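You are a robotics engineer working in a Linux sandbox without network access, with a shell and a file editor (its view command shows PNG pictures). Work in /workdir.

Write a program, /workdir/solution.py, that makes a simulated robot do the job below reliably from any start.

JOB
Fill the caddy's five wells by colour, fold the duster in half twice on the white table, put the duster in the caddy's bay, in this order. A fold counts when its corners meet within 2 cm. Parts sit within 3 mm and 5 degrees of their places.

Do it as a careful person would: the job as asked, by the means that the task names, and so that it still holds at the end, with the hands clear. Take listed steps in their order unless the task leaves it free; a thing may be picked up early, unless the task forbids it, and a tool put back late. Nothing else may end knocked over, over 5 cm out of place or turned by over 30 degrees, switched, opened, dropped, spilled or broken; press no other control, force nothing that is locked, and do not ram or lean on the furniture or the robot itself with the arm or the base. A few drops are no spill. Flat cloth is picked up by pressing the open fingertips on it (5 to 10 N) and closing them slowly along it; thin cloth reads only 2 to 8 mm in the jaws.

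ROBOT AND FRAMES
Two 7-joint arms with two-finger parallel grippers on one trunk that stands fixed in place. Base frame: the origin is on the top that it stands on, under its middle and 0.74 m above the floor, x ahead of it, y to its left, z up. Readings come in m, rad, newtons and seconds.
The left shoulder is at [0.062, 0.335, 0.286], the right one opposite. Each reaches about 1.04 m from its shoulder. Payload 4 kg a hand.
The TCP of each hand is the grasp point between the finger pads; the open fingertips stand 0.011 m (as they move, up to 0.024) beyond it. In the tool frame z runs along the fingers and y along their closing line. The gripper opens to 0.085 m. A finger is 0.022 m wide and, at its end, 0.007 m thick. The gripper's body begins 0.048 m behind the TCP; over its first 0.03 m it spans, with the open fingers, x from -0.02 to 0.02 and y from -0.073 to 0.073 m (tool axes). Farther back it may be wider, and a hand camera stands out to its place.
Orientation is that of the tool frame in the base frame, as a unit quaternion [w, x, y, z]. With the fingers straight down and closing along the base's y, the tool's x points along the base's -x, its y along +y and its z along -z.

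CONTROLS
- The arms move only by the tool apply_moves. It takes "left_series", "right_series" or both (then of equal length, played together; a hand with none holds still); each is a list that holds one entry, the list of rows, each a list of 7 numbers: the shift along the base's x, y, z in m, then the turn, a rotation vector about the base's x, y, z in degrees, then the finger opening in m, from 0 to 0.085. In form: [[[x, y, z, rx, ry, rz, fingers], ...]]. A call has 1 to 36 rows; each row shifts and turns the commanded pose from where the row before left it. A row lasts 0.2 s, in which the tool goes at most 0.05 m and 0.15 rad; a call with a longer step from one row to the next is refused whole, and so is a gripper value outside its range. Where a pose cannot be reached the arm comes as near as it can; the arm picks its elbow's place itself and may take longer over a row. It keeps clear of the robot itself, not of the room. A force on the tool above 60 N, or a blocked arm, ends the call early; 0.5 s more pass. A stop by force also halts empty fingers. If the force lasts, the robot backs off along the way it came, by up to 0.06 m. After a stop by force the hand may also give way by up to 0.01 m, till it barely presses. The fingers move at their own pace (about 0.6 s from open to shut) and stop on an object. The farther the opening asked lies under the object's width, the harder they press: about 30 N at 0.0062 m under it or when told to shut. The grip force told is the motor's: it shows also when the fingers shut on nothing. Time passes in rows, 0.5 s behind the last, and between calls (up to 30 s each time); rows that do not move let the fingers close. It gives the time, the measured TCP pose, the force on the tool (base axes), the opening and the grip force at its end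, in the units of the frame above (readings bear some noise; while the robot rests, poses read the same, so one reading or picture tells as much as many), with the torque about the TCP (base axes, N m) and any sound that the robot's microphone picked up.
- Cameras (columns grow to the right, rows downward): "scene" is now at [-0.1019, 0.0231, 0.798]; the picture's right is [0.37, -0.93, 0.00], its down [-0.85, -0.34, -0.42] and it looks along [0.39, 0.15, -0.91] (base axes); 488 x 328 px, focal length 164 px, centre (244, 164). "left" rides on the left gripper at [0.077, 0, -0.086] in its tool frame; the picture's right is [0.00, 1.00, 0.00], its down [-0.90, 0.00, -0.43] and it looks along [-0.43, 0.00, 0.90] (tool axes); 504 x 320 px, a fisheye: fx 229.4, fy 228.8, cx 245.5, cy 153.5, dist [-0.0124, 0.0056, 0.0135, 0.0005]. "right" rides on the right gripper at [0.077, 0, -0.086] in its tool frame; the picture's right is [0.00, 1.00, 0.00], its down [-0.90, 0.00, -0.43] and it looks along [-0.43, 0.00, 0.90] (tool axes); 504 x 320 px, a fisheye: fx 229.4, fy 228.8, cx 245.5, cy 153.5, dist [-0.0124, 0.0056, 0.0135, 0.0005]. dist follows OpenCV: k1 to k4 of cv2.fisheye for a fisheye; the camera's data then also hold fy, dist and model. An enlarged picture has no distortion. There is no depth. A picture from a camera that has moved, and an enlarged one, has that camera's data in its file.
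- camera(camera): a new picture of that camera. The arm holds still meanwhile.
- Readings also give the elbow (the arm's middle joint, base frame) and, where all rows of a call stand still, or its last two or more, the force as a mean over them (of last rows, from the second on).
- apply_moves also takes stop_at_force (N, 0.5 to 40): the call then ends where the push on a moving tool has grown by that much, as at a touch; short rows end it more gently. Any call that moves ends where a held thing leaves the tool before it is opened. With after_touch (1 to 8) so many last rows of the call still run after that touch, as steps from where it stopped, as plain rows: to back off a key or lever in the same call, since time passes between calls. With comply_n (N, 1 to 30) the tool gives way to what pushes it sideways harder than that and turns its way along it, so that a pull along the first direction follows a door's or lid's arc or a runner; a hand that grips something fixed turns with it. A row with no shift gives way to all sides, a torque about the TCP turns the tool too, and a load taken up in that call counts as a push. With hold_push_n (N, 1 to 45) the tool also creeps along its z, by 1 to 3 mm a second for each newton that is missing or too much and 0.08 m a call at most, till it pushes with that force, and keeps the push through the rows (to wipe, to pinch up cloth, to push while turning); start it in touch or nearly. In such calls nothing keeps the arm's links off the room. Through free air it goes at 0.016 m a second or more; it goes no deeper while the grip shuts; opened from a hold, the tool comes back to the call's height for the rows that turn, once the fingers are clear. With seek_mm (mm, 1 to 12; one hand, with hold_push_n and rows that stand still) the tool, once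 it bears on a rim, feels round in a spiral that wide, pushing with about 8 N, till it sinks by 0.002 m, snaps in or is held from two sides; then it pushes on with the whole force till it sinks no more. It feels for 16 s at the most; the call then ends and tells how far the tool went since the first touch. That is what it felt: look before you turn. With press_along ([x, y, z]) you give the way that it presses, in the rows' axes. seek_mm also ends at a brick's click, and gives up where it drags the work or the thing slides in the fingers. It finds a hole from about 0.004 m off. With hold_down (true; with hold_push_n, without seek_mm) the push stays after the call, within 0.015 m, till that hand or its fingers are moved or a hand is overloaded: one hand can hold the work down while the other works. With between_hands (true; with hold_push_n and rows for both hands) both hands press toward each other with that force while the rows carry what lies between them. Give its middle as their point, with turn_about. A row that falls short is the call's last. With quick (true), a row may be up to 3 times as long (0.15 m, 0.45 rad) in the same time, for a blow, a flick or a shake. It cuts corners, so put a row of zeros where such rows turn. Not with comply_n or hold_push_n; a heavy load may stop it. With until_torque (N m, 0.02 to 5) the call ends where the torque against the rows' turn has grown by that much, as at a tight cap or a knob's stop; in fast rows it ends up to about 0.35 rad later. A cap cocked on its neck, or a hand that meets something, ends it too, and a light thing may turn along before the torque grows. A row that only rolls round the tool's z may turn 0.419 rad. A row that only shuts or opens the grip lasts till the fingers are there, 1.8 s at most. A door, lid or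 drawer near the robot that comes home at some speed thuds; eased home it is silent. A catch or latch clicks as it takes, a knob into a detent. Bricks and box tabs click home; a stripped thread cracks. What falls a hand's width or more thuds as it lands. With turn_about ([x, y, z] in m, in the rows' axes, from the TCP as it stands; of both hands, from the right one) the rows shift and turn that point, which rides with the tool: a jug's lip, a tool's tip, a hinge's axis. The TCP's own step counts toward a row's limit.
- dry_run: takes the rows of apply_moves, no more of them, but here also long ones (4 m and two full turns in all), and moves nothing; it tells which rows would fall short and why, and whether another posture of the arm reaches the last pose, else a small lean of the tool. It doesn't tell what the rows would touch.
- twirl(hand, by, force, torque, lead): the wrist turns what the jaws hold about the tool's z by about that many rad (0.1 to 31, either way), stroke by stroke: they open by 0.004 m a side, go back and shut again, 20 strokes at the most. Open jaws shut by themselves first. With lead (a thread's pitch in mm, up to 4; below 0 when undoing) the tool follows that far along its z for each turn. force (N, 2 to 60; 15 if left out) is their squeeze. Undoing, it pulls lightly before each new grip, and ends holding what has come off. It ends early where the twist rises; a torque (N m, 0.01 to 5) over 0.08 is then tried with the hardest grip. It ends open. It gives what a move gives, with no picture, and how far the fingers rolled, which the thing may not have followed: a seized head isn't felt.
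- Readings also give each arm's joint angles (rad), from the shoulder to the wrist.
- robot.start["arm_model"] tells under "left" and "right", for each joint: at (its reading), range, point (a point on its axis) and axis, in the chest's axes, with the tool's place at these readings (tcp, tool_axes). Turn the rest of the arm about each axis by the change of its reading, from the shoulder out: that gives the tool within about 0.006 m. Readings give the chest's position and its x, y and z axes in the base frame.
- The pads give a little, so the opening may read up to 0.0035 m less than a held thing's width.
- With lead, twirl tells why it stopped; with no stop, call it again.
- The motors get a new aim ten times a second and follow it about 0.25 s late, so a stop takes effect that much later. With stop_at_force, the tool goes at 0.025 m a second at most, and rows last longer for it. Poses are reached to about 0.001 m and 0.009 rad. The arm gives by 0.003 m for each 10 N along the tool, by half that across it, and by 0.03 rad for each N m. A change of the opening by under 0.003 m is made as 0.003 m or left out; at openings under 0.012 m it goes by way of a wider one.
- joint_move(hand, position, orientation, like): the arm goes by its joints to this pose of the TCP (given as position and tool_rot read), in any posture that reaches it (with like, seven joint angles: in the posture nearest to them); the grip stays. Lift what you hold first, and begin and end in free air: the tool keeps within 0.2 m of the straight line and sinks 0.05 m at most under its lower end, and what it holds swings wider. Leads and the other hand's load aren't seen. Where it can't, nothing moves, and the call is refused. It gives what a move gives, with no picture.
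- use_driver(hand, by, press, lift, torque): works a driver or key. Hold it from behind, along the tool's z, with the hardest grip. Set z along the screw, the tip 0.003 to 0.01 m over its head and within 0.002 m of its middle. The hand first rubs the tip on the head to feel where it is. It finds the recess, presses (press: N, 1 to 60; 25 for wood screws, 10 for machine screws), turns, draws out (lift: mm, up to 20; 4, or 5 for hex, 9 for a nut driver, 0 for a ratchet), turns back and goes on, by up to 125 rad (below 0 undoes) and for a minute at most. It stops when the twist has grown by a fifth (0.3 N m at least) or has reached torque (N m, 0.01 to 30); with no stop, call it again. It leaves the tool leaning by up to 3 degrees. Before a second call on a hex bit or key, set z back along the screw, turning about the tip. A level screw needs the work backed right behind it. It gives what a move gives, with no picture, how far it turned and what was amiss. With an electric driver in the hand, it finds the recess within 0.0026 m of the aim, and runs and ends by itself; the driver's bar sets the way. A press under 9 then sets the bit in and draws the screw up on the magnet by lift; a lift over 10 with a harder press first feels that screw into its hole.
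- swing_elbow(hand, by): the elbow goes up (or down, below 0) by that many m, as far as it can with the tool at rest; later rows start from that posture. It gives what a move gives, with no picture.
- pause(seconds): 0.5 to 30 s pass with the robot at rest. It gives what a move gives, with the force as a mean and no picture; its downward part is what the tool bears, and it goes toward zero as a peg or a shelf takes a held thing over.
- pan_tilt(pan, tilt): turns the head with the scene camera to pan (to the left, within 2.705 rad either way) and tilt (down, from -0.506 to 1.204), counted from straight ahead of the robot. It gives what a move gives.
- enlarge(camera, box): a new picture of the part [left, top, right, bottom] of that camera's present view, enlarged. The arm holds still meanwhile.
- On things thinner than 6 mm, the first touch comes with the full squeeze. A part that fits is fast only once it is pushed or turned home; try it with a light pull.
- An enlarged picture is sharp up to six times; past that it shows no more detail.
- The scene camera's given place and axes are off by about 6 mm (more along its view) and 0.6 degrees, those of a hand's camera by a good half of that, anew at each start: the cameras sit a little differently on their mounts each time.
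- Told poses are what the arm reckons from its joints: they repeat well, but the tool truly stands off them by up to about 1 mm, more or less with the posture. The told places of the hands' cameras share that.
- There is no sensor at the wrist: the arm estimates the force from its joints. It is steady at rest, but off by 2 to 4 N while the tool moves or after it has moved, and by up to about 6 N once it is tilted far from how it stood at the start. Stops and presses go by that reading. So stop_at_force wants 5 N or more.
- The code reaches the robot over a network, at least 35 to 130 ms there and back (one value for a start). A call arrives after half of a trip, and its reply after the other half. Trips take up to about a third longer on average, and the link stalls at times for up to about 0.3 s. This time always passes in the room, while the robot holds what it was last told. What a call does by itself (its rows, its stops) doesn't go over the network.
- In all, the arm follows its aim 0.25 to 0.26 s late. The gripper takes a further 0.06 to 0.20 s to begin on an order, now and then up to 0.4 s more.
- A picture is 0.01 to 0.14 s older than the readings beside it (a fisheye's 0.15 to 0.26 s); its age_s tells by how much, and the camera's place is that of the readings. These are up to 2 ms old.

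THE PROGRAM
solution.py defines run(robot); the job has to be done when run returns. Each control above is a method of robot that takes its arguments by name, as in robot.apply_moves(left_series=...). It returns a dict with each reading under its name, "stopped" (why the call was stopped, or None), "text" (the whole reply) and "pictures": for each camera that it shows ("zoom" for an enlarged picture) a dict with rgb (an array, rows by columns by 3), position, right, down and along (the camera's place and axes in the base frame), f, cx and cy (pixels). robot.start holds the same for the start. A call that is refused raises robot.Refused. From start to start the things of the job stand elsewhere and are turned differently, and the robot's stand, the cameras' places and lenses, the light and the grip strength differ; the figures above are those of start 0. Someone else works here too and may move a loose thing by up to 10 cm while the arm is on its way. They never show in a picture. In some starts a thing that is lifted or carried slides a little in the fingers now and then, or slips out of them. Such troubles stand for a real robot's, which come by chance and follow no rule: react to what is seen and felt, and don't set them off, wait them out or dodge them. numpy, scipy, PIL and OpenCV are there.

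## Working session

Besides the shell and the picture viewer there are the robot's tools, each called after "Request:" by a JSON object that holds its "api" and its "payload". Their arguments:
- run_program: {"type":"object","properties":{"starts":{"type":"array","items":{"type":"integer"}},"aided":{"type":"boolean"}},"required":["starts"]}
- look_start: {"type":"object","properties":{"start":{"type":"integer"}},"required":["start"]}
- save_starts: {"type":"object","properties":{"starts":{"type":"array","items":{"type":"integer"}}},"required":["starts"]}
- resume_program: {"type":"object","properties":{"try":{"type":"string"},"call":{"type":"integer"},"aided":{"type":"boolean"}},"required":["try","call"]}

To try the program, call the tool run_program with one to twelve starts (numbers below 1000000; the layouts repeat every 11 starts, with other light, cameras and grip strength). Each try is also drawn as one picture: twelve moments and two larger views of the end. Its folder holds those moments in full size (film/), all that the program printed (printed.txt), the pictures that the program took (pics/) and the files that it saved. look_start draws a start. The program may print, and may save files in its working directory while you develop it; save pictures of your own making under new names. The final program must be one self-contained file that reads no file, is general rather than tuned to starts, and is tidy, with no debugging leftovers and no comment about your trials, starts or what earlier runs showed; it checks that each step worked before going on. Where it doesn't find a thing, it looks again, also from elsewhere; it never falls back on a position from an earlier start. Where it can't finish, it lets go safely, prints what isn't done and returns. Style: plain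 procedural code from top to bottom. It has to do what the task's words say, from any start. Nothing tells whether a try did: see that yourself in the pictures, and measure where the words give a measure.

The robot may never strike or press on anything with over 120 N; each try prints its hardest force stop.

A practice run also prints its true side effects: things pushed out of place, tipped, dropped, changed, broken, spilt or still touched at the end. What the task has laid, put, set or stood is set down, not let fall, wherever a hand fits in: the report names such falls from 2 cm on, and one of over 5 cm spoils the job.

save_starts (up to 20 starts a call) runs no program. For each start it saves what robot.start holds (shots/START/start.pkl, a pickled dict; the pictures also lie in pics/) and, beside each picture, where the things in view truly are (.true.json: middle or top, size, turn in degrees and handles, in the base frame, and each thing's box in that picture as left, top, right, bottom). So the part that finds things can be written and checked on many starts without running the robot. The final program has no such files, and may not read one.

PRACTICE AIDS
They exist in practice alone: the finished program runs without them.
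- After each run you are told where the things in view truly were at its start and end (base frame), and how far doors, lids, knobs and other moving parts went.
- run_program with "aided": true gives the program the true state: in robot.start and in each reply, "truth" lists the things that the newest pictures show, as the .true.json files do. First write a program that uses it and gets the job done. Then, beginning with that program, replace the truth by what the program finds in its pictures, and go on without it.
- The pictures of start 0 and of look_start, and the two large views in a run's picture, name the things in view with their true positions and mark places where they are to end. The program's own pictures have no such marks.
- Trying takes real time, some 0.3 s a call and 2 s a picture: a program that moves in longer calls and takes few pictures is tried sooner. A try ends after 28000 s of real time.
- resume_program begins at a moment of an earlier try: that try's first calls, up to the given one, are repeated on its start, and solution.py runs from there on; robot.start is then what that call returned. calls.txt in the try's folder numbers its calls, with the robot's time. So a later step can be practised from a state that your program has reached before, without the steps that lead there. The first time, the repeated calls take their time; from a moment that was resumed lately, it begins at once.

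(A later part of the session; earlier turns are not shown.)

```bash
cd /workdir; cat src/i_fold.py src/z_run.py dev/hook.py
```

```text
# ---------------------------------------------------------------- spreading the duster
# A site is a place to pinch: its spot, the heading from the outer finger to the inner one, which stays
# where it is, the turn that lines the pinch up afterwards, and whether it takes a corner.

PINCH = 0.042  # the opening from which one layer is pinched


def end_site(seen, run, sign, angle):
    """The site nearest to a stretch of hem's first (sign 1) or last end (-1) that closes at angle to the hem, or None."""
    points, ways, free = run["points"][::sign], sign * run["ways"][::sign], run["free"][::sign]
    tips = [corner["tip"] for corner in seen["corners"] if corner["clear"] > 0.8 and np.linalg.norm(corner["tip"] - points[0]) < 0.035
            and corner["inward"] @ toward(heading(ways[0]) + 45 * sign) > 0.9]
    extra = int(np.linalg.norm(points[0] - tips[0]) / PACE) if tips else 0
    if tips:
        points = np.vstack([np.linspace(tips[0], points[0], extra, endpoint=False), points])
        ways, free = np.pad(ways, ((extra, 0), (0, 0)), "edge"), np.pad(free, (extra, 0), "edge")
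    along, inward = PINCH * toward(angle)
    count = int(along / PACE)
    for k in range(8 if tips else 5, len(points) - count - 4):
        if free[k - 4:k + count + 5].min() > 0.025 + inward:
            way, closing = ways[k + count // 2], heading(ways[k + count // 2]) + sign * angle
            return {"spot": points[k] + 0.015 * sign * left_of(way) + PINCH / 2 * toward(closing), "closing": closing, "way": way,
                    "corner": bool(tips) and k < 12, "start": (k - extra) * PACE, "used": along + 0.011 * inward / PINCH, "angle": angle}
    return None


def hem_holds(seen, runs):
    """Pairs of sites on one stretch of hem, with the span of cloth between them, the most promising first."""
    holds = []
    for run in runs:
        ends = ([end_site(seen, run, sign, angle) for angle in (0, 45, 90)] for sign in (1, -1))
        for a, b in itertools.product(*([site for site in sites if site] for sites in ends)):
            length = len(run["points"]) * PACE - a["start"] - b["start"]
            chord, span = b["spot"] - a["spot"], length - a["used"] - b["used"] - 0.006
            merit = length + sum(0.08 * site["corner"] - 0.0002 * abs(site["angle"] - S["variant"] * site["corner"]) for site in (a, b))
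            if span > 0.06:
                sites = [dict(site, twist=wrap(heading(sign * chord) - heading(site["way"]))) for site, sign in ((a, 1), (b, -1))]
                holds.append((merit, sites, min(span, np.linalg.norm(chord) + 0.01)))
    return [hold[1:] for hold in sorted(holds, key=lambda hold: -hold[0])]


def single_sites(seen, runs):
    """Sites by which one hand can draw the duster out: corners, then hem, then the cloth between its middle and its ends."""
    corners = sorted((corner for corner in seen["corners"] if corner["clear"] > 0.85 and corner["depth"] > 0.04),
                     key=lambda corner: -corner["clear"] - 0.15 * corner["bare"] - 4 * min(corner["depth"], 0.06))
    sites = [{"spot": corner["tip"] + min(0.04, corner["depth"] - 0.016) * corner["inward"], "closing": heading(corner["inward"]), "corner": True}
             for corner in corners]
    ends = [end_site(seen, run, sign, 0) for run in sorted(runs, key=lambda run: -len(run["points"])) for sign in (1, -1)]
    sites += sorted((site for site in ends if site), key=lambda site: not site["corner"])
    cloth = seen["places"][ndimage.binary_erosion(seen["patch"], iterations=12)]
    middle = cloth.mean(0)
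    long, short = np.linalg.svd(cloth[::20] - middle, full_matrices=False)[2]
    for way in (long, -long, short, -short):
        spot = cloth[np.argmin(np.linalg.norm(cloth - middle - 0.55 * ((cloth - middle) @ way).max() * way, axis=1))]
        sites += [{"spot": spot, "closing": heading(-way) + turn, "corner": False} for turn in (90, 0)]
    return [dict(site, twist=0) for site in sites]


def tried(sites):
    """Whether these sites have been tried in vain since the duster was last laid."""
    return any(len(earlier) == len(sites) and all(np.linalg.norm(a["spot"] - b["spot"]) < 0.01 and abs(wrap(a["closing"] - b["closing"])) < 20
                                                  for a, b in zip(earlier, sites)) for earlier in S["tried"])


def lay_by(seen, sites, span=None):
    """Pinches the duster at one or two sites, lets it hang and draws it out on the table; tells if there was a way to try."""
    def as_held(grips):
        held = {hand: changed(pose, (*PINCH / 2 * jaw_line(pose, site["closing"]), 0, site["twist"]), opening=0.0)
                for (hand, pose), site in zip(grips.items(), sites)}
        return spanned(held, span) if span else held

    if span:
        inset = 0.015 + PINCH * np.sin(np.radians(min(site["angle"] for site in sites)))
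        lay = dict(SHEET if all(site["corner"] for site in sites) else FLAPPING, ahead=inset, behind=SIDE - inset)
        leads, liked = [heading(sites[1]["spot"] - sites[0]["spot"]) - 90], lambda grips: [0, 180]
    else:
        lay, leads, liked = KITE, [heading(sites[0]["spot"] - seen["places"][seen["patch"]].mean(0))], kite_headings
    for slack, leans in ((0, (0,)), (20, (0,)), (0, (-20, 0, 20))):
        choices = pinch_choices(*((site["spot"], site["closing"], PINCH) for site in sites), slack=slack, leans=leans)
        choices = [(grips, as_held(grips)) for grips in choices]
        choices = [(grips, held) for grips, held in choices if not span or gap_between(held).min() > 0.008]
        plan = plan_lay([held for _, held in choices], leads, lay, liked) if choices else None
        if plan:
            break
    else:
        return False
    grips = next(grips for grips, held in choices if held is plan["grips"])
    inward = {hand: jaw_line(pose, site["closing"]) for (hand, pose), site in zip(grips.items(), sites)}
    trace("sites", [(site["spot"].round(3).tolist(), round(site["closing"]), site.get("angle"), site["corner"], round(site["twist"])) for site in sites], span, slack, leans)
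    S["tried"].append(sites)
    if pinch(grips, seen, 10, {hand: PINCH / 2 * way for hand, way in inward.items()}) and follow(plan):
        S["tried"].clear()
    at_corner = [hand for hand, site in zip(grips, sites) if site["corner"] and holding(hand) and S["aim"][hand][2] < 0.06]
    others = [hand for hand in grips if hand not in at_corner and S["aim"][hand][2] < 0.06]
    if others:
        move_together({hand: changed(S["aim"][hand], z=min(S["aim"][hand][2], 0.038)) for hand in others})
        let_go(*others, opening=0.03)
    if at_corner:
        unpinch({hand: -turned(inward[hand], S["aim"][hand][3] - grips[hand][3]) for hand in at_corner}, 0.07, 0.012)
    return True


def spread(seen):
    """Makes one move toward a flat duster: by the ends of a stretch of hem if one shows, else by one place."""
    runs = hem_runs(seen)
    holds = [hold for hold in hem_holds(seen, runs) if not tried(hold[0])]
    if any(lay_by(seen, *hold) for hold in holds[:12]):
        return
    if not any(lay_by(seen, [site]) for site in single_sites(seen, runs) if not tried([site])):
        if not S["tried"]:
            raise Stuck("the duster can't be pinched where it lies")
        S["tried"].clear()


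# ---------------------------------------------------------------- folding the duster

def plan_first_fold(seen):
    """The plan to lift a flat duster by the middles of two facing edges and lay it doubled, or None."""
    def leaves_room(stop, way):
        middle, half = np.mean([pose[:2] for pose in stop.values()], axis=0) + 0.01 * way, SIDE / 2 * left_of(way)
        strip = middle + np.array([-half, half, half - SIDE / 2 * way, -half - SIDE / 2 * way])
        return all(ridge_choices(strip + shift) for shift in LEEWAY)

    for a, b in creases_of(seen):
        leads = heading(b["spot"] - a["spot"]) + np.array([90, -90])
        choices = pinch_choices(*((edge["spot"] + 0.016 * edge["inward"], leads[0], 0.04) for edge in (a, b)))
        plan = plan_lay(choices, leads, STRIP, lambda grips: [180], leaves_room)
        if plan:
            return dict(plan, stops=[spanned(stop, SIDE - 0.035) for stop in plan["stops"]])
    return None


def first_fold(seen, plan):
    """Makes the first fold; gives the way that its back faces, or None."""
    if pinch(plan["grips"], seen) and follow(plan):
        let_go(*HANDS)
        return {"way": plan["way"]}
    return None


def open_corners(seen, corners):
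    """The two corners of the doubled duster at which its own corners lie, judged."""
    return [judged(seen, corners[k], unit(unit(corners[k - 1] - corners[k]) + unit(corners[k - 3] - corners[k]))) for k in (2, 3)]


def clamp(hand, pose):
    """Slides the open jaws over the raised layers and shuts them, anew till they lie close on all four; tells whether they do."""
    back = changed(pose, -0.04 * axes_of(pose)[:, 2])
    if not (travel(hand, changed(back, (0, 0, 0.04)), things=obstacles(duster=False)) and move(hand, back)):
        return False
    deeper, aside, there = at(-0.012 * toward(pose[3]), -0.004), at(0.007 * toward(pose[3] + 90), 0), pose
    for tries in range(6):
        if not move(hand, changed(S["aim"][hand], opening=pose[6]), there, step=0.012):
            return False
        play({hand: np.array([changed(there, opening=opening) for opening in np.linspace(pose[6], 0, 5)])})
        rest()
        trace("clamp", width(hand), width(other(hand)))
        if FOUR_LAYERS < width(hand) < 2 * FOUR_LAYERS:
            return True
        if width(hand) > FOUR_LAYERS:
            there = changed(there, aside * (tries + 1) * (-1) ** tries + UP * 0.002)
        elif there[2] > pose[2] - 0.007:
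            there = changed(there, deeper)
        else:
            break
    return False


def ridge_grips(hand, corners):
    """Poses for the second fold: hand pinches the folded edge and lifts it, the other takes the ridge's open end and levels it."""
    middle = (corners[0] + corners[1]) / 2
    out = unit(middle - (corners[2] + corners[3]) / 2)
    pinching = wound(hand, make_pose(middle - 0.0055 * out, 0.027, heading(out), 10, opening=0.045))
    lifted = changed(pinching, z=0.097, opening=0.0)
    taking = wound(other(hand), make_pose(pinching[:2] - 0.133 * out, 0.039, heading(-out), 26, opening=0.055))
    level = make_pose(pinching[:2] - 0.133 * out, 0.077, taking[3], 7, opening=0.0)
    return pinching, lifted, taking, level


def ridge_choices(corners):
    """For each hand that can raise the ridge, where both hands then hold it."""
    things, choices = obstacles(duster=False), []
    for hand in HANDS:
        pinching, lifted, taking, level = ridge_grips(hand, corners)
        if passable({hand: np.array([pinching, lifted, lifted]), other(hand): np.array([changed(level, z=0.15), taking, level])}, things):
            choices.append({hand: lifted, other(hand): level})
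    return choices


def plan_second_fold(corners):
    leads = heading(corners[1] - corners[0]) + np.array([0, 180])
    choices = ridge_choices(corners)
    return plan_lay(choices, leads, PACK, lambda grips: [90, -90]) if choices else None


def second_fold(seen, corners, plan):
    """Raises a ridge across the doubled duster, takes both its ends and lays it fourfold.

    Gives the way that its back faces and which of the back's corners is the closed one, or None.
    """
    hand = next(iter(plan["grips"]))
    pinching, lifted, taking, level = ridge_grips(hand, corners)
    raised = pinch({hand: pinching}, seen) and width(hand) > TWO_LAYER_RIDGE and move(hand, lifted, step=0.01)
    if raised and S["variant2"]:
        flat = changed(taking, z=0.025, opening=0.06)
        flat[4] = 10
        taken = pinch({other(hand): changed(flat, pinching[:2] - 0.133 * toward(pinching[3]) - fingertips(flat))}, None) and width(other(hand)) > FOUR_LAYERS
    else:
        taken = raised and clamp(other(hand), taking)
    if taken and holding(*HANDS) and move(other(hand), level, step=0.012) and follow(plan):
        let_go(*HANDS)
        move_together(plan["stops"][1], step=0.04)
        return {"way": plan["way"], "closed": int(plan["lead"] @ (corners[1] - corners[0]) < 0)}
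    if holding(hand) and np.linalg.norm(S["aim"][hand][:2] - pinching[:2]) < 0.01:
        let_go(other(hand), opening=0.05)
        park(other(hand))
        move(hand, changed(S["aim"][hand], z=0.04), step=0.01)
        unpinch({hand: np.zeros(2)}, OPEN)
    return None


def neat(seen, way, folds):
    """The corners of the duster, its back facing way, if it lies neatly folded that many times; else None."""
    corners = folded_corners(seen, way)
    if corners is None:
        return None
    sides = sides_of(corners)
    trace("neat", folds, sides, share_open(seen))
    over = sides - np.array([SIDE / folds, SIDE / 2] * 2)
    return corners if -0.025 < over.min() and over.max() < 0.02 else None


# ---------------------------------------------------------------- into the bay

# The hand's way along a diagonal of the bay: how far past its middle, how high, and how far it is tipped ahead.
INTO_BAY = ((-0.11, 0.2, 0), (-0.11, 0.155, 0), (-0.075, 0.125, 0), (-0.025, 0.09, -10), (-0.003, 0.072, -25),
            (-0.002, 0.05, -25), (0.005, 0.04, 0))


def stops_in_bay(pose, out):
    """The way and the stops by which the hand, holding the pack in pose with its free corners toward out, lays it in the bay."""
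    hand, (middle, (along, away)) = S["near"], bay_frame()
    for way in (unit(along - away), unit(-along - away), unit(along + away), unit(away - along)):
        turn = wound(hand, make_pose(middle, 0.1, pose[3] + heading(way) - heading(out)))[3] - pose[3]
        upright = {hand: make_pose(pose, pose[2], pose[3])}
        stops = [carried(upright, at(middle + ahead * way, z), turn, way, tilt, 30) for ahead, z, tilt in INTO_BAY]
        if None not in stops:
            opened = {hand: changed(stops[-1][hand], OPEN / 2 * way, z=0.06, opening=OPEN)}
            if passable(together(stops[0], stops[1:]), obstacles(duster=False)) and passable(together(stops[-1], [opened]), obstacles(duster=False)):
                return way, stops
    return None, None


def plan_into_bay(corners, closed):
    """The pinch through all four layers, just inside the pack's free corners, from which it can be laid in the bay; or None."""
    tip = corners[closed - 2]
    out = unit(tip - corners[closed])
    options = []
    for pose in pinch_poses(S["near"], tip - 0.068 * out, heading(out), 0.08):
        way, stops = stops_in_bay(pose, out)
        if stops:
            last = stops[-1][S["near"]]
            options.append((abs(last[3] - pose[3]) + 3 * abs(last[4]) + 200 * (way @ bay_frame()[1][1] > 0), {"pose": pose, "out": out}))
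    return min(options, key=lambda option: option[0])[1] if options else None


def put_in_bay(seen, plan):
    """Carries the pack by its free corners to the bay and lays it in; gives the way that they face, or None."""
    hand, out = S["near"], plan["out"]
    if not pinch({hand: plan["pose"]}, seen, push=10):
        return None
    held = S["aim"][hand]
    move(hand, changed(held, -0.005 * out, z=0.06), step=0.012)
    rest(1.0)
    trace("raised", width(hand))
    if width(hand) < EIGHT_LAYERS:
        move(hand, changed(held, z=0.04), step=0.012)
        unpinch({hand: out}, OPEN)
        return None
    move_together(carried({hand: held}, at(held[:2] - 0.06 * out, 0.2), 0, out, 0, 30), step=0.015)
    for _ in range(3):
        (way, stops), before, things = stops_in_bay(plan["pose"], out), bay_frame()[0], obstacles(duster=False)
        things[:, 2] += 0.07 * (things[:, 3] < 0.5)
        if not (stops and holding(hand) and travel(hand, stops[0][hand], load=0.16, least=0.2, step=0.025, things=things)):
            return None
        rest()
        trace("over the bay", way, width(hand), stops[-1][hand])
        if not follow_caddy(look(hand)) or np.linalg.norm(bay_frame()[0] - before) < 0.005:
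            break
    if not (holding(hand) and move_together(*stops[1:], step=0.015)):
        return None
    unpinch({hand: way}, OPEN)
    return {"way": way}


def lies_in_bay(way):
    """Whether the duster lies folded within the bay's walls, its free corners toward way."""
    hand = S["near"]
    if not any(view(hand, at(bay_frame()[0], 0), distance, 10, (0, 30, -30, 60, -60)) for distance in (0.33, 0.42)):
        raise Stuck("the duster can't be checked in the bay")
    follow_caddy(look(hand))
    middle, axes = bay_frame()
    seen = map_duster(look(hand, around(middle, 0.15)), around(middle, 0.12)[:, :2], 0.012)
    inside = np.all(np.abs((seen["places"][seen["patch"]] - middle) @ axes.T) < BAY / 2 + 0.005, axis=1)
    trace("in bay", inside.mean(), (seen["places"][seen["patch"]].mean(0) - middle) @ [way, left_of(way)])
    neat(seen, way, 2)
    return True


def fold_duster():
    S["heap"], S["tried"] = np.zeros((0, 4)), []
    folds, laid, ironings = 0, None, 0
    for _ in range(60):
        put_down()
        seen = see_duster(0.002 + 0.003 * folds)
        corners = neat(seen, laid["way"], folds) if folds else None
        folds = 0 if corners is None else folds
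        own = sheet_corners(seen) if folds == 0 else open_corners(seen, corners) if folds == 1 else []
        trace("round", folds, share_open(seen), [corner["lies"] for corner in own])
        lie = [corner["lies"] for corner in own]
        rough = [corner for corner in own if corner["lies"] == "rough"]
        if rough and ironings < 2 - folds and (folds or len(own) == 4 and "hidden" not in lie):
            iron(seen, rough[:2])
            ironings += 1
            continue
        if folds == 0:
            plan = plan_first_fold(seen) if lie.count("flat") == 4 else None
            if plan is None:
                spread(seen)
                ironings = 0
                continue
        else:
            planner = plan_second_fold if folds == 1 else lambda tips: plan_into_bay(tips, laid["closed"])
            plan = planner(corners)
            if plan is None:
                turn = slide(seen, corners, ridge_choices if folds == 1 else planner)
                if turn is None:
                    raise Stuck("the arms have no room to go on with the folded duster")
                laid["way"] = turned(laid["way"], turn)
                continue
        done = first_fold(seen, plan) if folds == 0 else second_fold(seen, corners, plan) if folds == 1 else put_in_bay(seen, plan)
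        if done:
            folds, laid, ironings = folds + 1, done, 0
        if folds == 3 and lies_in_bay(laid["way"]):
            put_down()
            return
    raise Stuck("the duster is not folded and in the bay")


# ---------------------------------------------------------------- the job

def begin(robot):
    start = robot.start
    S.clear()
    S.update(robot=robot, now=start, aim={}, shoulder={}, lens={}, white={}, wells={}, loose={}, filled=set(),
             mount={camera: np.zeros(6) for camera in HANDS + ("scene",)},
             tall=np.zeros((0, 4)), heap=np.zeros((0, 4)))
    S["ruled out"] = []
    for hand in HANDS:
        joints = np.array(start["arm_model"][hand]["point"]) + start["chest position"]
        S["shoulder"][hand] = at(joints[0], joints[1, 2])
        S["aim"][hand] = make_pose((0, 0), 0, 0)
        resync(hand)
        S["lens"][hand] = prepare(start["pictures"][hand], hand)
        S["lens"][hand].update(tcp=np.array(start[hand + "_position"]), tool=measured_axes(hand))
    S["white"].clear()


def run(robot):
    begin(robot)
    try:
        for hand in HANDS:
            now = S["aim"][hand]
            move(hand, changed(now, z=0.39))
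            if abs(S["now"][hand + "_joint angles"][2]) > 0.5:
                move(hand, changed(now, (min(0, 0.38 - now[0]), 0), z=0.41))
                unwind(hand)
            park(hand)
        S["now"] = robot.pan_tilt(pan=0.0, tilt=1.2)
        S["lens"]["scene"] = look("scene")
        table = look("scene", [[x, y, 0] for x in (-0.2, 0.8) for y in (-0.75, 0.75)])
        survey_table(table)
        locate_caddy()
        trace("wells", S["wells"])
        calibrate_on_wells()
        trace("wells", S["wells"], S["mount"][S["near"]])
        survey(PARTS)
        calibrate_on_parts()
        survey_table(table)
        fill_wells()
        park(S["near"])
        dump("wells")
        fold_duster()
    except Stuck as trouble:
        print("Not done:", trouble)


# ---- practice only
import time as _time
_LOG = open("log.txt", "w")
_T = {"t": 0, "n": 0, "truth": {}, "t0": _time.time()}
np.set_printoptions(precision=4, suppress=True, linewidth=200)
def trace(*a):
    print("[%d %.0fs]" % (_T["n"], _T["t"]), *[round(float(x), 4) if isinstance(x, (float, np.floating)) else x for x in a], file=_LOG, flush=True)
class _Robot:
    def __init__(self, robot):
        self._r = robot; self.start = robot.start; self.Refused = robot.Refused
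        self._see(robot.start)
    def _see(self, r):
        _T["t"] = r.get("time_s", _T["t"])
        for t in r.get("truth", []) or []:
            old = _T["truth"].get(t["name"])
            _T["truth"][t["name"]] = t
    def __getattr__(self, name):
        def call(**kw):
            try:
                r = getattr(self._r, name)(**kw)
            except self._r.Refused as e:
                trace("REFUSED", name, str(e)[:300]); raise
            _T["n"] += 1
            self._see(r)
            if name == "dry_run":
                if "fall short" in r["text"]: trace("DRY", r["text"][:200])
            elif r.get("stopped") and "stop_at_force" not in kw: trace("STOP", name, r["stopped"][:150])
            elif name == "apply_moves":
                extra = [l for l in r["text"].split("\n") if "short" in l or "sound" in l or "heard" in l]
                if extra: trace("NOTE", extra)
            if name in ("camera", "enlarge") and "truth" in r:
                import json
                with open("truth.jsonl", "a") as f: f.write(json.dumps({"n": _T["n"], "t": _T["t"], "pos": [float(x) for x in list(r["pictures"].values())[0]["position"]], "truth": r["truth"]}) + "\n")
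            return r
        return call
def dump(name):
    import pickle
    def slim(p): return {k: v for k, v in p.items() if k not in ("hsv", "balanced") and k not in HUES}
    d = {k: v for k, v in S.items() if k not in ("robot", "landmarks", "head saw")}
    d["lens"] = {k: slim(v) for k, v in S["lens"].items()}
    d["calls"] = _T["n"]
    pickle.dump(d, open(name + ".pkl", "wb"))
def _note(tag, pic):
    import pickle
    _T["k"] = _T.get("k", 0) + 1
    cv2.imwrite("s%02d_%s.png" % (_T["k"], tag), pic["rgb"][:, :, ::-1])
    t = _T["truth"].get("duster", {})
    c = np.array(t.get("own_corners", np.zeros((4, 3)))); d = np.linalg.norm(c[:, None] - c, axis=2)
    trace("TRUE", _T["k"], tag, (c * 1000).round().astype(int).tolist(), t.get("lies_open"), "dist", np.sort(d[np.triu_indices(4, 1)] * 1000).round().astype(int).tolist())
    pickle.dump((tag, {k: v for k, v in pic.items() if k not in ("hsv", "balanced") and k not in HUES}, t, S["white"].get(pic["camera"])), open("s%02d.pk" % _T["k"], "wb"))
_map_duster = map_duster
def map_duster(pic, spots, z):
    _note("seen", pic); dump("at%d" % _T["n"]); return _map_duster(pic, spots, z)
_run = run
def run(robot):
    try:
        _run(_Robot(robot))
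    finally:
        dump("end")
        trace("END wall", _time.time() - _T["t0"], "cpu", _time.process_time())
_fold_duster, _see_duster = fold_duster, see_duster
_CAP = 750
def _start():
    import os, re
    m = re.search(r"start(\d+)", os.getcwd())
    return int(m[1]) if m else int(abs(S["shoulder"]["left"][2] + S["edge"] + S["wells"]["red"][0]) * 1e6)
def fold_duster():
    n = _start(); _T["cloth"] = _T["t"]
    S["variant"], S["variant2"] = 45 * (n % 2), (n // 2) % 2
    trace("variants", __import__("os").getcwd(), n, S["variant"], S["variant2"])
    _fold_duster()
def see_duster(z=0.002):
    seen = _see_duster(z)
    if _T["t"] - _T.get("cloth", _T["t"]) > _CAP: raise Stuck("practice time is up")
    return seen
```

```bash
cd /workdir; cat src/f_wells.py; cat src/d_table.py
```

```text
# ---------------------------------------------------------------- filling the wells

# Leans of the tool at which a part can be stood on the table, and those that only let it be moved.
STANDING_LEANS = (35, 45, 20, 0, -20, -35, -55, -65, -75)
LYING_LEANS = (90, 75, 60, 105, 120, -90, -105, -120)
HOVER = 0.13  # at this height the fingertips pass over every part


def over_well(part, lean, z):
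    """The pose over the part's well: the jaws close across the row, the wrist is on its empty end."""
    row = S["wells"]["blue"] - S["wells"]["purple"]
    return wound(S["near"], make_pose(S["wells"][part["colour"]], z, heading(row), lean, opening=0.0))


def lean_for(part):
    """The least lean at which the arm gets down to the part's well with room to spare."""
    for lean in (12, 18, 24, 30, 35, 40):
        poses = [over_well(part, lean, z) for z in (part["grip"], 0.12)]
        if posture(S["near"], poses)[2].min() > 0.06:
            return lean
    raise Stuck(f"the {part['colour']} well is out of reach")


def tilt_toward(axis, yaw):
    return np.degrees(np.arctan2(axis[:2] @ toward(yaw), axis[2]))


def grip_pose(hand, part, foot, axis, yaw, lean):
    """The pose that grips the part; on a fallen one, the fingertips stay just off the ground."""
    place = foot + axis * part["grip"]
    if not upright(axis):
        tips = 0.0235 * np.cos(np.radians(lean)) + 0.011 * abs(np.sin(np.radians(lean)))
        place = place - 0.01 * axis + at(toward(yaw) * 0.01 * np.sin(np.radians(lean)), tips + 0.003 - part["radius"])
    opening = 2 * part["radius"] + (0.024 if upright(axis) else 0.016)
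    return wound(hand, make_pose(place, place[2], yaw, lean, opening=opening))


def grips(hand, part, foot, axis, leans):
    """Poses that grip the part so that it is upright at one of the tool's leans, the clearest first."""
    outward = heading(foot[:2] - S["shoulder"][hand][:2])
    yaws = outward + np.arange(-150, 151, 15) if upright(axis) else heading(axis) + np.array([0, 180])
    things = obstacles(but=part["colour"], duster=False)
    ways = []
    for yaw, (rank, lean) in itertools.product(yaws, enumerate(leans)):
        lean += tilt_toward(axis, yaw)
        if -58 < lean < 41:
            pose = grip_pose(hand, part, foot, axis, yaw, lean)
            path = np.array([changed(pose, (0, 0, dz)) for dz in (0, 0.04, 0.08, 0.11)])
            if posture(hand, path)[2].min() > 0.03:
                gap = min(gap_to_things(path, things), gap_to_robot(hand, path).min())
                turning = abs(pose[3] - S["aim"][hand][3]) + abs(wrap(yaw - outward)) + 25 * rank
                if gap > 0.002 and gap_to_table(path) > 0.008:
                    ways.append((min(gap, gap_to_things(path, S["heap"]) + 0.01, 0.03) - turning * 2e-5, pose))
    return [pose for _, pose in sorted(ways, key=lambda way: -way[0])]


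def holds(hand, part):
    return -0.005 < width(hand) - 2 * part["radius"] < 0.003


def held_at(hand, pose=None):
    """Foot and axis of the part in the jaws, as the hand stands or would stand at pose."""
    pose = measured(hand) if pose is None else pose
    return pose[:3] + axes_of(pose) @ S["held"][0], axes_of(pose) @ S["held"][1]


def look_closely(hand, part):
    """Measures the part anew from where the hand stands; tells how far it is off, or None if it's gone."""
    colour = part["colour"]
    foot, axis = S["loose"][colour]
    middle = foot + axis * middle_of(part)
    pic = look(hand, around(middle, 0.045 if upright(axis) else 0.06, 0, part["height"]))
    if upright(axis):
        score, foot, axis = find_part(pic, part, foot, 0.05)
    else:
        tilt = np.degrees(np.arccos(axis[2]))
        u, score = climb(lambda u: overlap(pic, part, *placed(part, at(u, middle[2]), u[2], tilt)),
                         [*middle[:2], heading(axis)], [0.003, 0.003, 4])
        foot, axis = placed(part, at(u, middle[2]), u[2], tilt)
    trace("close", colour, score, foot, axis)
    if score > 0.62:
        S["loose"][colour] = foot, axis
        return np.linalg.norm(foot + axis * middle_of(part) - middle)
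    score, foot, axis = find_part(look(hand), part, middle, 0.25)
    trace("wide", colour, score, foot, axis)
    if score > 0.35:
        S["loose"][colour] = foot, axis
    else:
        S["ruled out"].append(middle[:2])
        del S["loose"][colour]
    return None


def take(hand, part, poses):
    """Looks at the part from close by and grips it in one of the poses; tells whether the jaws hold it."""
    colour = part["colour"]
    was_upright = upright(S["loose"][colour][1])
    pose = next((pose for pose in poses[:4] if travel(hand, changed(pose, z=HOVER), least=HOVER)), None)
    if pose is None:
        return False
    rest()
    note_parts(look(hand), pose, 0.25, but=colour)
    off = look_closely(hand, part)
    if off is None or off > 0.025 or upright(S["loose"][colour][1]) != was_upright:
        return False
    foot, axis = S["loose"][colour]
    yaw = pose[3] if was_upright else pose[3] + wrap(2 * (heading(axis) - pose[3])) / 2
    pose = grip_pose(hand, part, foot, axis, yaw, pose[4])
    above = changed(pose, z=HOVER)
    if gap_to_things(np.linspace(above, pose, 5), obstacles(but=colour, duster=False)) < 0:
        return False
    S["aim"][hand] = measured(hand)
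    down = move(hand, above, changed(pose, z=part["height"] + 0.03)) and move(hand, pose, pose, stop_at_force=12)
    rest()
    if down and was_upright:
        pic = look(hand, around(foot, 0.03, 0, part["height"]))
        xy, score = climb(lambda u: overlap(pic, part, at(u, foot[2]), UP), foot[:2], [0.002, 0.002])
        trace("between", score, xy - foot[:2])
        down = score > 0.5 and np.linalg.norm(xy - foot[:2]) < 0.005
    if down:
        move(hand, changed(pose, opening=2 * part["radius"] + 0.004), changed(pose, opening=0.0))
        rest()
    trace("grip", down, width(hand), measured(hand)[:3] - pose[:3])
    if not (down and holds(hand, part)):
        grip(hand, pose[6])
        move(hand, changed(S["aim"][hand], z=above[2]))
        return False
    axes = measured_axes(hand)
    S["held"] = axes.T @ (foot - S["now"][hand + "_position"]) * [1, 0, 1], unit(axes.T @ axis * [1, 0, 1])
    del S["loose"][colour]
    S["ruled out"].clear()
    return True


def lowest_hang(part):
    """How far under the TCP the part's foot may slide before the jaws lose it."""
    return max(top for top, radius, _, _ in part["shape"] if radius > 850 * part["radius"]) / 1000 + 0.005


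def lost(hand, part):
    """Tells whether the part has left the jaws, and if so looks where it has come to rest."""
    if holds(hand, part):
        return False
    trace("slipped", part["colour"], measured(hand))
    now = S["aim"][hand]
    move(hand, changed(now, opening=0.06), changed(now, z=max(now[2], 0.16), opening=0.06))
    rest(1.5)
    note_parts(look(hand), now, 0.3)
    return True


def refit_held(hand, part):
    """Measures how the part has slid and turned in the jaws; tells whether it still sits well."""
    foot, axis = held_at(hand)
    now, axes = measured(hand), measured_axes(hand)
    pic = look(hand, np.concatenate([around(p, 0.03, p[2], p[2]) for p in (foot - 0.04 * axis, foot + part["height"] * axis)]))

    def moved(u):
        turn = Rotation.from_rotvec(axes[:, 1] * np.radians(u[1])).as_matrix()
        return now[:3] + turn @ (foot - axis * u[0] - now[:3]), turn @ axis

    def match(u):
        return overlap(pic, part, *moved(u)) - 0.002 * abs(u[1])

    slides = np.arange(0, 0.045, 0.005)
    u, score = climb(match, max(itertools.product(slides, range(-30, 31, 10)), key=match), [0.002, 3])
    v, straight = climb(lambda v: match([v[0], 0]), [max(slides, key=lambda slide: match([slide, 0]))], [0.002])
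    trace("held", u, score, v, straight)
    if abs(u[1]) < 4 or score < straight + 0.08:
        u = [v[0], 0]
    foot, axis = moved(u)
    S["held"] = axes.T @ (foot - now[:3]), axes.T @ axis
    return u[1] == 0 and u[0] < 0.016


def carry(hand, part, goal):
    """Takes the part in the jaws to goal, low and slowly; tells whether it is still there."""
    hang, now = lowest_hang(part), S["aim"][hand]
    move(hand, changed(now, z=max(now[2] + 0.02, hang + 0.012)), step=0.02)
    for _ in range(2):
        if holds(hand, part) and travel(hand, goal, load=hang, least=hang + 0.012, step=0.025):
            break
    rest()
    if lost(hand, part):
        return False
    if np.abs(S["aim"][hand] - goal)[:3].max() > 0.02:
        raise Stuck(f"there is no clear way for the {part['name']}")
    return True


def draw_from_wall(part):
    """Rolls a part that lies against a wall of the caddy away from it, between open fingers just over the wall."""
    hand = S["near"]
    foot, axis = S["loose"][part["colour"]]
    middle, inward = foot + axis * middle_of(part), toward(heading(axis) + 90)
    inward = inward * np.sign(inward @ (bay_frame()[0] - middle[:2])) * (1 if ground(middle) else -1)
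    for lean, turn in itertools.product((0, 15, -15, 30, -30), (0, 180)):
        pose = grip_pose(hand, part, foot, axis, heading(axis) + turn, lean)
        pose[2] += WELL_TOP - ground(middle) - 0.0015
        path = np.array([changed(pose, z=HOVER), pose, changed(pose, inward * 0.05)])
        if fits(hand, path, S["tall"]) and travel(hand, path[0], least=HOVER):
            if move(hand, changed(pose, (0, 0, 0.02))) and move(hand, pose, stop_at_force=8):
                move(hand, path[2], step=0.004, stop_at_force=15)
            rest(1.0)
            move(hand, changed(S["aim"][hand], z=HOVER))
            return True
    return False


def release(hand, part):
    grip(hand, 2 * part["radius"] + 0.014)
    move(hand, changed(S["aim"][hand], z=max(S["aim"][hand][2], part["height"] + 0.05)))


def free_spots(near):
    """Places on the open table, the roomiest and nearest first."""
    spots = np.array(list(itertools.product(np.arange(0.16, S["edge"] - 0.1, 0.04), np.arange(-0.24, 0.25, 0.04))))
    things = obstacles()
    room = (np.linalg.norm(spots[:, None] - things[:, :2], axis=2) - things[:, 2]).min(1)
    cost = np.linalg.norm(spots - near[:2], axis=1) - 5 * np.minimum(room, 0.08)
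    return [spots[k] for k in np.argsort(cost) if room[k] > 0.035]


def choose_grip(part, foot, axis):
    """The hand and poses that bring the part furthest: to its well, else upright, else to another place."""
    hands = (S["near"], other(S["near"]))
    options = [("well", hands[0], [lean_for(part)])] if upright(axis) else []
    options += [(aim, hand, leans) for aim, leans in (("stand", STANDING_LEANS), ("lay", LYING_LEANS)) for hand in hands]
    for aim, hand, leans in options:
        poses = grips(hand, part, foot, axis, leans)
        if poses:
            return aim, hand, poses
    return None, None, []


def set_aside(hand, part, stand):
    """Sets the part in the jaws down on the open table, upright or flat, where it is better to take."""
    now = measured(hand)
    tilt = tilt_toward(held_at(hand)[1], now[3])
    lean = now[4] - tilt + (0 if stand else 90 * np.sign(tilt))
    things = obstacles()
    for spot, turn in itertools.product(free_spots(now), sorted(range(-150, 151, 30), key=abs)):
        pose = wound(hand, make_pose(spot, 0, heading(spot - S["shoulder"][hand][:2]) + turn, lean, opening=0.0))
        foot, axis = held_at(hand, pose)
        pose[:3] += at(spot, 0 if stand else part["radius"]) - foot
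        foot, axis = held_at(hand, pose)
        path = np.array([changed(pose, (0, 0, dz), opening=0.06) for dz in (0, 0.05, 0.1)])
        next_leans = [lean_for(part)] if stand else STANDING_LEANS
        if fits(hand, path, things) and gap_to_table(path) > 0.008 and grips(S["near"], part, foot, axis, next_leans):
            break
    else:
        raise Stuck(f"there is no room to set the {part['name']} down")
    if carry(hand, part, changed(pose, z=max(pose[2] + 0.03, lowest_hang(part) + 0.015))):
        refit_held(hand, part)
        pose[4] -= np.clip(tilt_toward(held_at(hand)[1], pose[3]), -25, 25) if stand else 0
        foot, axis = held_at(hand, pose)
        pose[2] += (0 if stand else part["radius"]) - foot[2]
        foot, axis = held_at(hand, pose)
        move(hand, changed(pose, z=max(pose[2] + 0.012, S["aim"][hand][2])), changed(pose, (0, 0, 0.012)), step=0.02)
        move(hand, changed(pose, (0, 0, -0.01)), step=0.003, stop_at_force=6)
        release(hand, part)
        S["loose"][part["colour"]] = foot, axis


def match_in_well(pic, part, well, z=WELL_FLOOR):
    wall = part["radius"] * 1000 + 4.5
    sunk = dict(part, shape=((18, wall, wall, LABEL),) + tuple(row for row in part["shape"] if row[0] > 18))
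    return overlap(pic, sunk, at(well, z), UP)


def seated(part):
    """Whether the near hand's camera shows the part standing on its well's floor."""
    well = S["wells"][part["colour"]]
    pic = look(S["near"], around(well, 0.04, 0, part["height"] + 0.02))
    down, perched = (match_in_well(pic, part, well, z) for z in (WELL_FLOOR, WELL_FLOOR + 0.012))
    trace("seated", down, perched)
    return down > max(perched, 0.55) or down > max(perched + 0.12, 0.45)


def found_in_well(part):
    """Looks from the side whether a part that is missing stands in its well."""
    if not view(S["near"], at(S["wells"][part["colour"]], 0.03), 0.25, 35, (0, 30, -30, 60, -60)):
        return False
    refind_wells(look(S["near"]))
    return seated(part)


def follow_caddy(pic):
    """Measures anew where the filled caddy stands, by the parts in its wells; tells whether they showed."""
    wells = np.array([S["wells"][part["colour"]] for part in PARTS])
    middle = wells.mean(0)

    def moved(u):
        return middle + u[:2] + turned(wells - middle, u[2])

    def match(u):
        return np.mean(sorted(match_in_well(pic, part, well) for part, well in zip(PARTS, moved(u)))[2:])

    starts = [np.zeros(3)]
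    if match(starts[0]) > 0.55:
        trace("caddy stays", match(starts[0]))
        return True
    for part, well in zip(PARTS, wells):
        _, _, stats, centres = cv2.connectedComponentsWithStats((colour_map(pic, part["colour"]) > 0.5).astype(np.uint8))
        for index in 1 + np.argsort(-stats[1:, cv2.CC_STAT_AREA])[:2]:
            xy = on_level(pic, centres[index], middle_of(part))[:2]
            starts += [np.append(xy - middle - turned(well - middle, turn), turn) for turn in range(-30, 31, 5)]
    u, score = climb(match, max(starts, key=match), [0.003, 0.003, 1.5])
    trace("caddy", match(starts[0]), u, score)
    if score > 0.55:
        S["wells"] = {part["colour"]: well for part, well in zip(PARTS, moved(u))}
    return score > 0.55


def follow_well(part):
    """Measures the part's well from over it and moves the others with it; tells whether it was where expected."""
    hand, well = S["near"], S["wells"][part["colour"]]
    xy, score = find_well(look(hand, around(well, 0.035, 0, WELL_TOP)), part, well, 0.012)
    trace("well", score, xy, xy - well)
    if score > 0.25:
        S["wells"] = {colour: place + xy - well for colour, place in S["wells"].items()}
        return True
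    move(hand, changed(S["aim"][hand], z=0.22), step=0.025)
    rest()
    refind_wells(look(hand))
    return False


def put_in_well(part):
    """Carries the part in the jaws to its well and sets it in."""
    hand, colour = S["near"], part["colour"]
    lean = measured(hand)[4] - tilt_toward(held_at(hand)[1], measured(hand)[3])
    for _ in range(3):
        if not carry(hand, part, over_well(part, lean, lowest_hang(part) + WELL_TOP + 0.025)):
            return
        ready = follow_well(part)
        if ready:
            break
    if not (refit_held(hand, part) and ready):
        set_aside(hand, part, True)
        return
    well = S["wells"][colour]
    S["aim"][hand] = measured(hand)
    above = changed(S["aim"][hand], at(well, WELL_TOP + 0.012) - held_at(hand)[0])
    move(hand, above, above, step=0.02)
    if lost(hand, part):
        return
    for _ in range(3):
        off = well - held_at(hand)[0][:2]
        trace("above", off)
        if np.linalg.norm(off) < 0.0004:
            break
        move(hand, changed(S["aim"][hand], (*off * 0.8, -0.002)))
    move(hand, changed(S["aim"][hand], (0, 0, WELL_FLOOR - held_at(hand)[0][2])), step=0.003, stop_at_force=7)
    trace("down", held_at(hand)[0] - at(well, 0), S["now"]["stopped"], S["now"][hand + "_force"])
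    for search in ({}, {"seek_mm": 4}):
        if held_at(hand)[0][2] > 0.014 and holds(hand, part):
            play({hand: np.array([S["aim"][hand]] * 3)}, hold_push_n=8, press_along=[0, 0, -1], **search)
            trace("push", search, held_at(hand)[0] - at(well, 0), S["now"]["text"][-200:])
    if held_at(hand)[0][2] > 0.017 and holds(hand, part):
        set_aside(hand, part, True)
        return
    well = held_at(hand)[0][:2]
    release(hand, part)
    rest()
    S["wells"][colour] = well
    if seated(part):
        S["filled"].add(colour)
    else:
        S["loose"][colour] = placed(part, at(well, 0.04), 0, 30)


def fill_wells():
    for part in PARTS:
        colour = part["colour"]
        for attempt in range(14):
            if attempt and colour not in S["loose"] and found_in_well(part):
                S["filled"].add(colour)
                break
            if colour not in S["loose"]:
                survey([part])
            if colour not in S["loose"]:
                S["ruled out"].clear()
                continue
            if not upright(S["loose"][colour][1]) and not study_fallen(part):
                del S["loose"][colour]
                continue
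            aim, hand, poses = choose_grip(part, *S["loose"][colour])
            trace("plan", colour, aim, hand)
            if aim is None:
                if not draw_from_wall(part):
                    raise Stuck(f"the {part['name']} can't be gripped where it is")
                continue
            park(other(hand))
            if take(hand, part, poses):
                if aim == "well":
                    put_in_well(part)
                else:
                    set_aside(hand, part, aim == "stand")
            if colour in S["filled"]:
                survey([])
                break
        else:
            raise Stuck(f"the {part['name']} did not get into its well")


# ---------------------------------------------------------------- the table and what stands on it

LEAFLET = (0.42, 0.134, 0.265)  # the length of its sloping face, how far back the top edge is, and how high


def obstacles(but=None, duster=True):
    """What the tools have to keep clear of, as rows (x, y, radius, height)."""
    rows = [S["tall"], S["heap"]] if duster else [S["tall"]]
    if S["wells"]:
        rows.append(bay_walls())
    for part in PARTS:
        colour = part["colour"]
        if colour in S["wells"]:
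            top = WELL_FLOOR + part["height"] if colour in S["filled"] else WELL_TOP
            rows.append([[*S["wells"][colour], part["radius"] + 0.005, top]])
        if colour in S["loose"] and colour != but:
            foot, axis = S["loose"][colour]
            top = part["height"] if axis[2] > 0.7 else 2 * part["radius"]
            rows.append([[*(foot + axis * part["height"] * t)[:2], part["radius"], top] for t in (0, 0.5, 1)])
    return np.vstack(rows)


def note_heap(pic):
    """Notes where the duster lies, as a thing to keep clear of."""
    cells = MAP[::2, ::2]
    seen = from_above(pic, colour_map(pic, "orange"), cells, 0.025) > 0.5
    places = cells[seen & (cells[..., 0] > -0.1) & (cells[..., 0] < 0.55) & (np.abs(cells[..., 1]) < 0.45)]
    S["heap"] = np.column_stack([places, np.full(len(places), 0.012), np.full(len(places), 0.075)])


def on_leaflet(stands, spots):
    """Points of the leaflet's face for its stands (x, y, heading); spots are (across, up), 0 to 1 on the face."""
    stands = np.atleast_2d(stands)
    front = toward(stands[:, 2]).T[:, None]
    across, up = spots[:, :1] - 0.5, spots[:, 1:]
    flat = stands[:, None, :2] + front * LEAFLET[1] * (0.5 - up) + front[..., ::-1] * [-1, 1] * LEAFLET[0] * across
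    return np.concatenate([flat, np.broadcast_to(LEAFLET[2] * up, flat.shape[:2] + (1,))], axis=2)


def find_leaflet(pic, value):
    """Where the leaflet stands (x, y, the heading of its face), by its print and then by its outline."""
    paper = ndimage.grey_closing(value, 9)
    plain = ndimage.minimum_filter(pic["hsv"][..., 1], 9) < 0.13
    printed = (paper - value > 0.1 * paper) & (paper > 0.78) & plain & (ndimage.maximum_filter(colour_map(pic, "orange"), 7) < 0.3)
    dense = np.clip(ndimage.uniform_filter(printed.astype(float), 11) / 0.15, 0, 1)
    inside = np.array(list(itertools.product(np.linspace(0.06, 0.94, 7), np.linspace(0.1, 0.9, 4))))
    rim = np.array([spot for t in np.linspace(0.04, 0.96, 16) for spot in ((t, 0), (t, 1), (0, t), (1, t))])
    outward = ((rim == 1) * 1.0 - (rim == 0)) / [LEAFLET[0], LEAFLET[2]]

    def shown(image, stands, spots):
        return sample(image, project(pic, on_leaflet(stands, spots)))

    def edges(stand):
        steps = [shown(value, stand, rim + outward * d) for d in (-0.004, 0.004)]
        return np.sqrt(np.minimum(np.abs(steps[0] - steps[1]), 0.25)).mean()

    stands = np.array([(x, y, turn + 180 * (x > 0.2)) for x in np.arange(-0.25, 0.56, 0.02)
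                       for y in np.arange(-0.7, 0.71, 0.03) for turn in range(-56, 57, 8)])
    scores = shown(dense, stands, inside).mean(1) - shown(dense, stands, (rim + 0.04 * outward)[::5]).mean(1)
    rough = stands[np.argmax(scores)]
    near = rough + list(itertools.product(np.arange(-0.03, 0.031, 0.006), np.arange(-0.04, 0.041, 0.008), range(-8, 9, 2)))
    stand, clear = climb(edges, max(near, key=edges), [0.003, 0.004, 1])
    trace("leaflet", rough, scores.max(), stand, clear)
    return stand if scores.max() > 0.35 else None


def survey_table(pic):
    """Finds the table's far edge, a wall behind it if there is one, and the standing leaflet."""
    pic["pose"] = camera_pose(pic)
    note_heap(pic)
    places = np.dstack(np.meshgrid(np.arange(0.1, 0.85, 0.0025), np.arange(-0.25, 0.25, 0.0025), indexing="ij"))
    x = places[..., 0]
    saturation, value = (from_above(pic, pic["hsv"][..., k], places) for k in (1, 2))
    white = np.median(value[(x < 0.35) & (saturation < 0.15)])
    duster = (from_above(pic, colour_map(pic, "orange"), places) > 0.3) & (x < 0.4)
    top = ((saturation < 0.15) & (value > 0.7 * white) | duster).mean(1)
    S["edge"] = x[np.argmax((top < 0.4) & (x[:, 0] > 0.3)), 0] - 0.005

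    board = ndimage.grey_closing(value, 9)
    wall = (board - value > 0.13 * board)[(x > S["edge"] + 0.1) & (value > 0)].mean() > 0.03
    rows = [[S["edge"] + 0.015, y, 0.015, 1.0] for y in np.arange(-0.9, 0.9, 0.02)] if wall else []
    S["wall"], S["leaflet"] = wall, find_leaflet(pic, pic["hsv"][..., 2] / white)
    if S["leaflet"] is not None:
        spots = np.array(list(itertools.product(np.linspace(0, 1, 22), np.linspace(-0.04, 1, 14))))
        spots = np.vstack([spots, [(t, up) for t in np.linspace(0, 1, 22) for up in (1.2, 1.4)]])
        rows += [[x, y, 0.006, min(z + 0.02, 0.275)] for x, y, z in on_leaflet(S["leaflet"], spots)[0]]
    S["tall"] = np.reshape(rows, (-1, 4))
    trace("table", S["edge"], wall)


def drop_risk(poses, load):
    """What a slip on this way would cost: falls from high up, near an edge or onto other things."""
    xy = poses[:, :2]
    things = obstacles()
    things = things[things[:, 3] < 0.5]
    beside = (np.linalg.norm(xy[:, None] - things[:, :2], axis=2) - things[:, 2]).min(1)
    brink = 0 if S["wall"] else np.clip((xy[:, 0] - S["edge"] + 0.14) / 0.1, 0, 2) ** 2
    fall = poses[:, 2] - load
    return np.sum(fall * 25 + np.clip(1 - beside / 0.06, 0, 1) * 3 + brink * (2 + fall * 60))
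```

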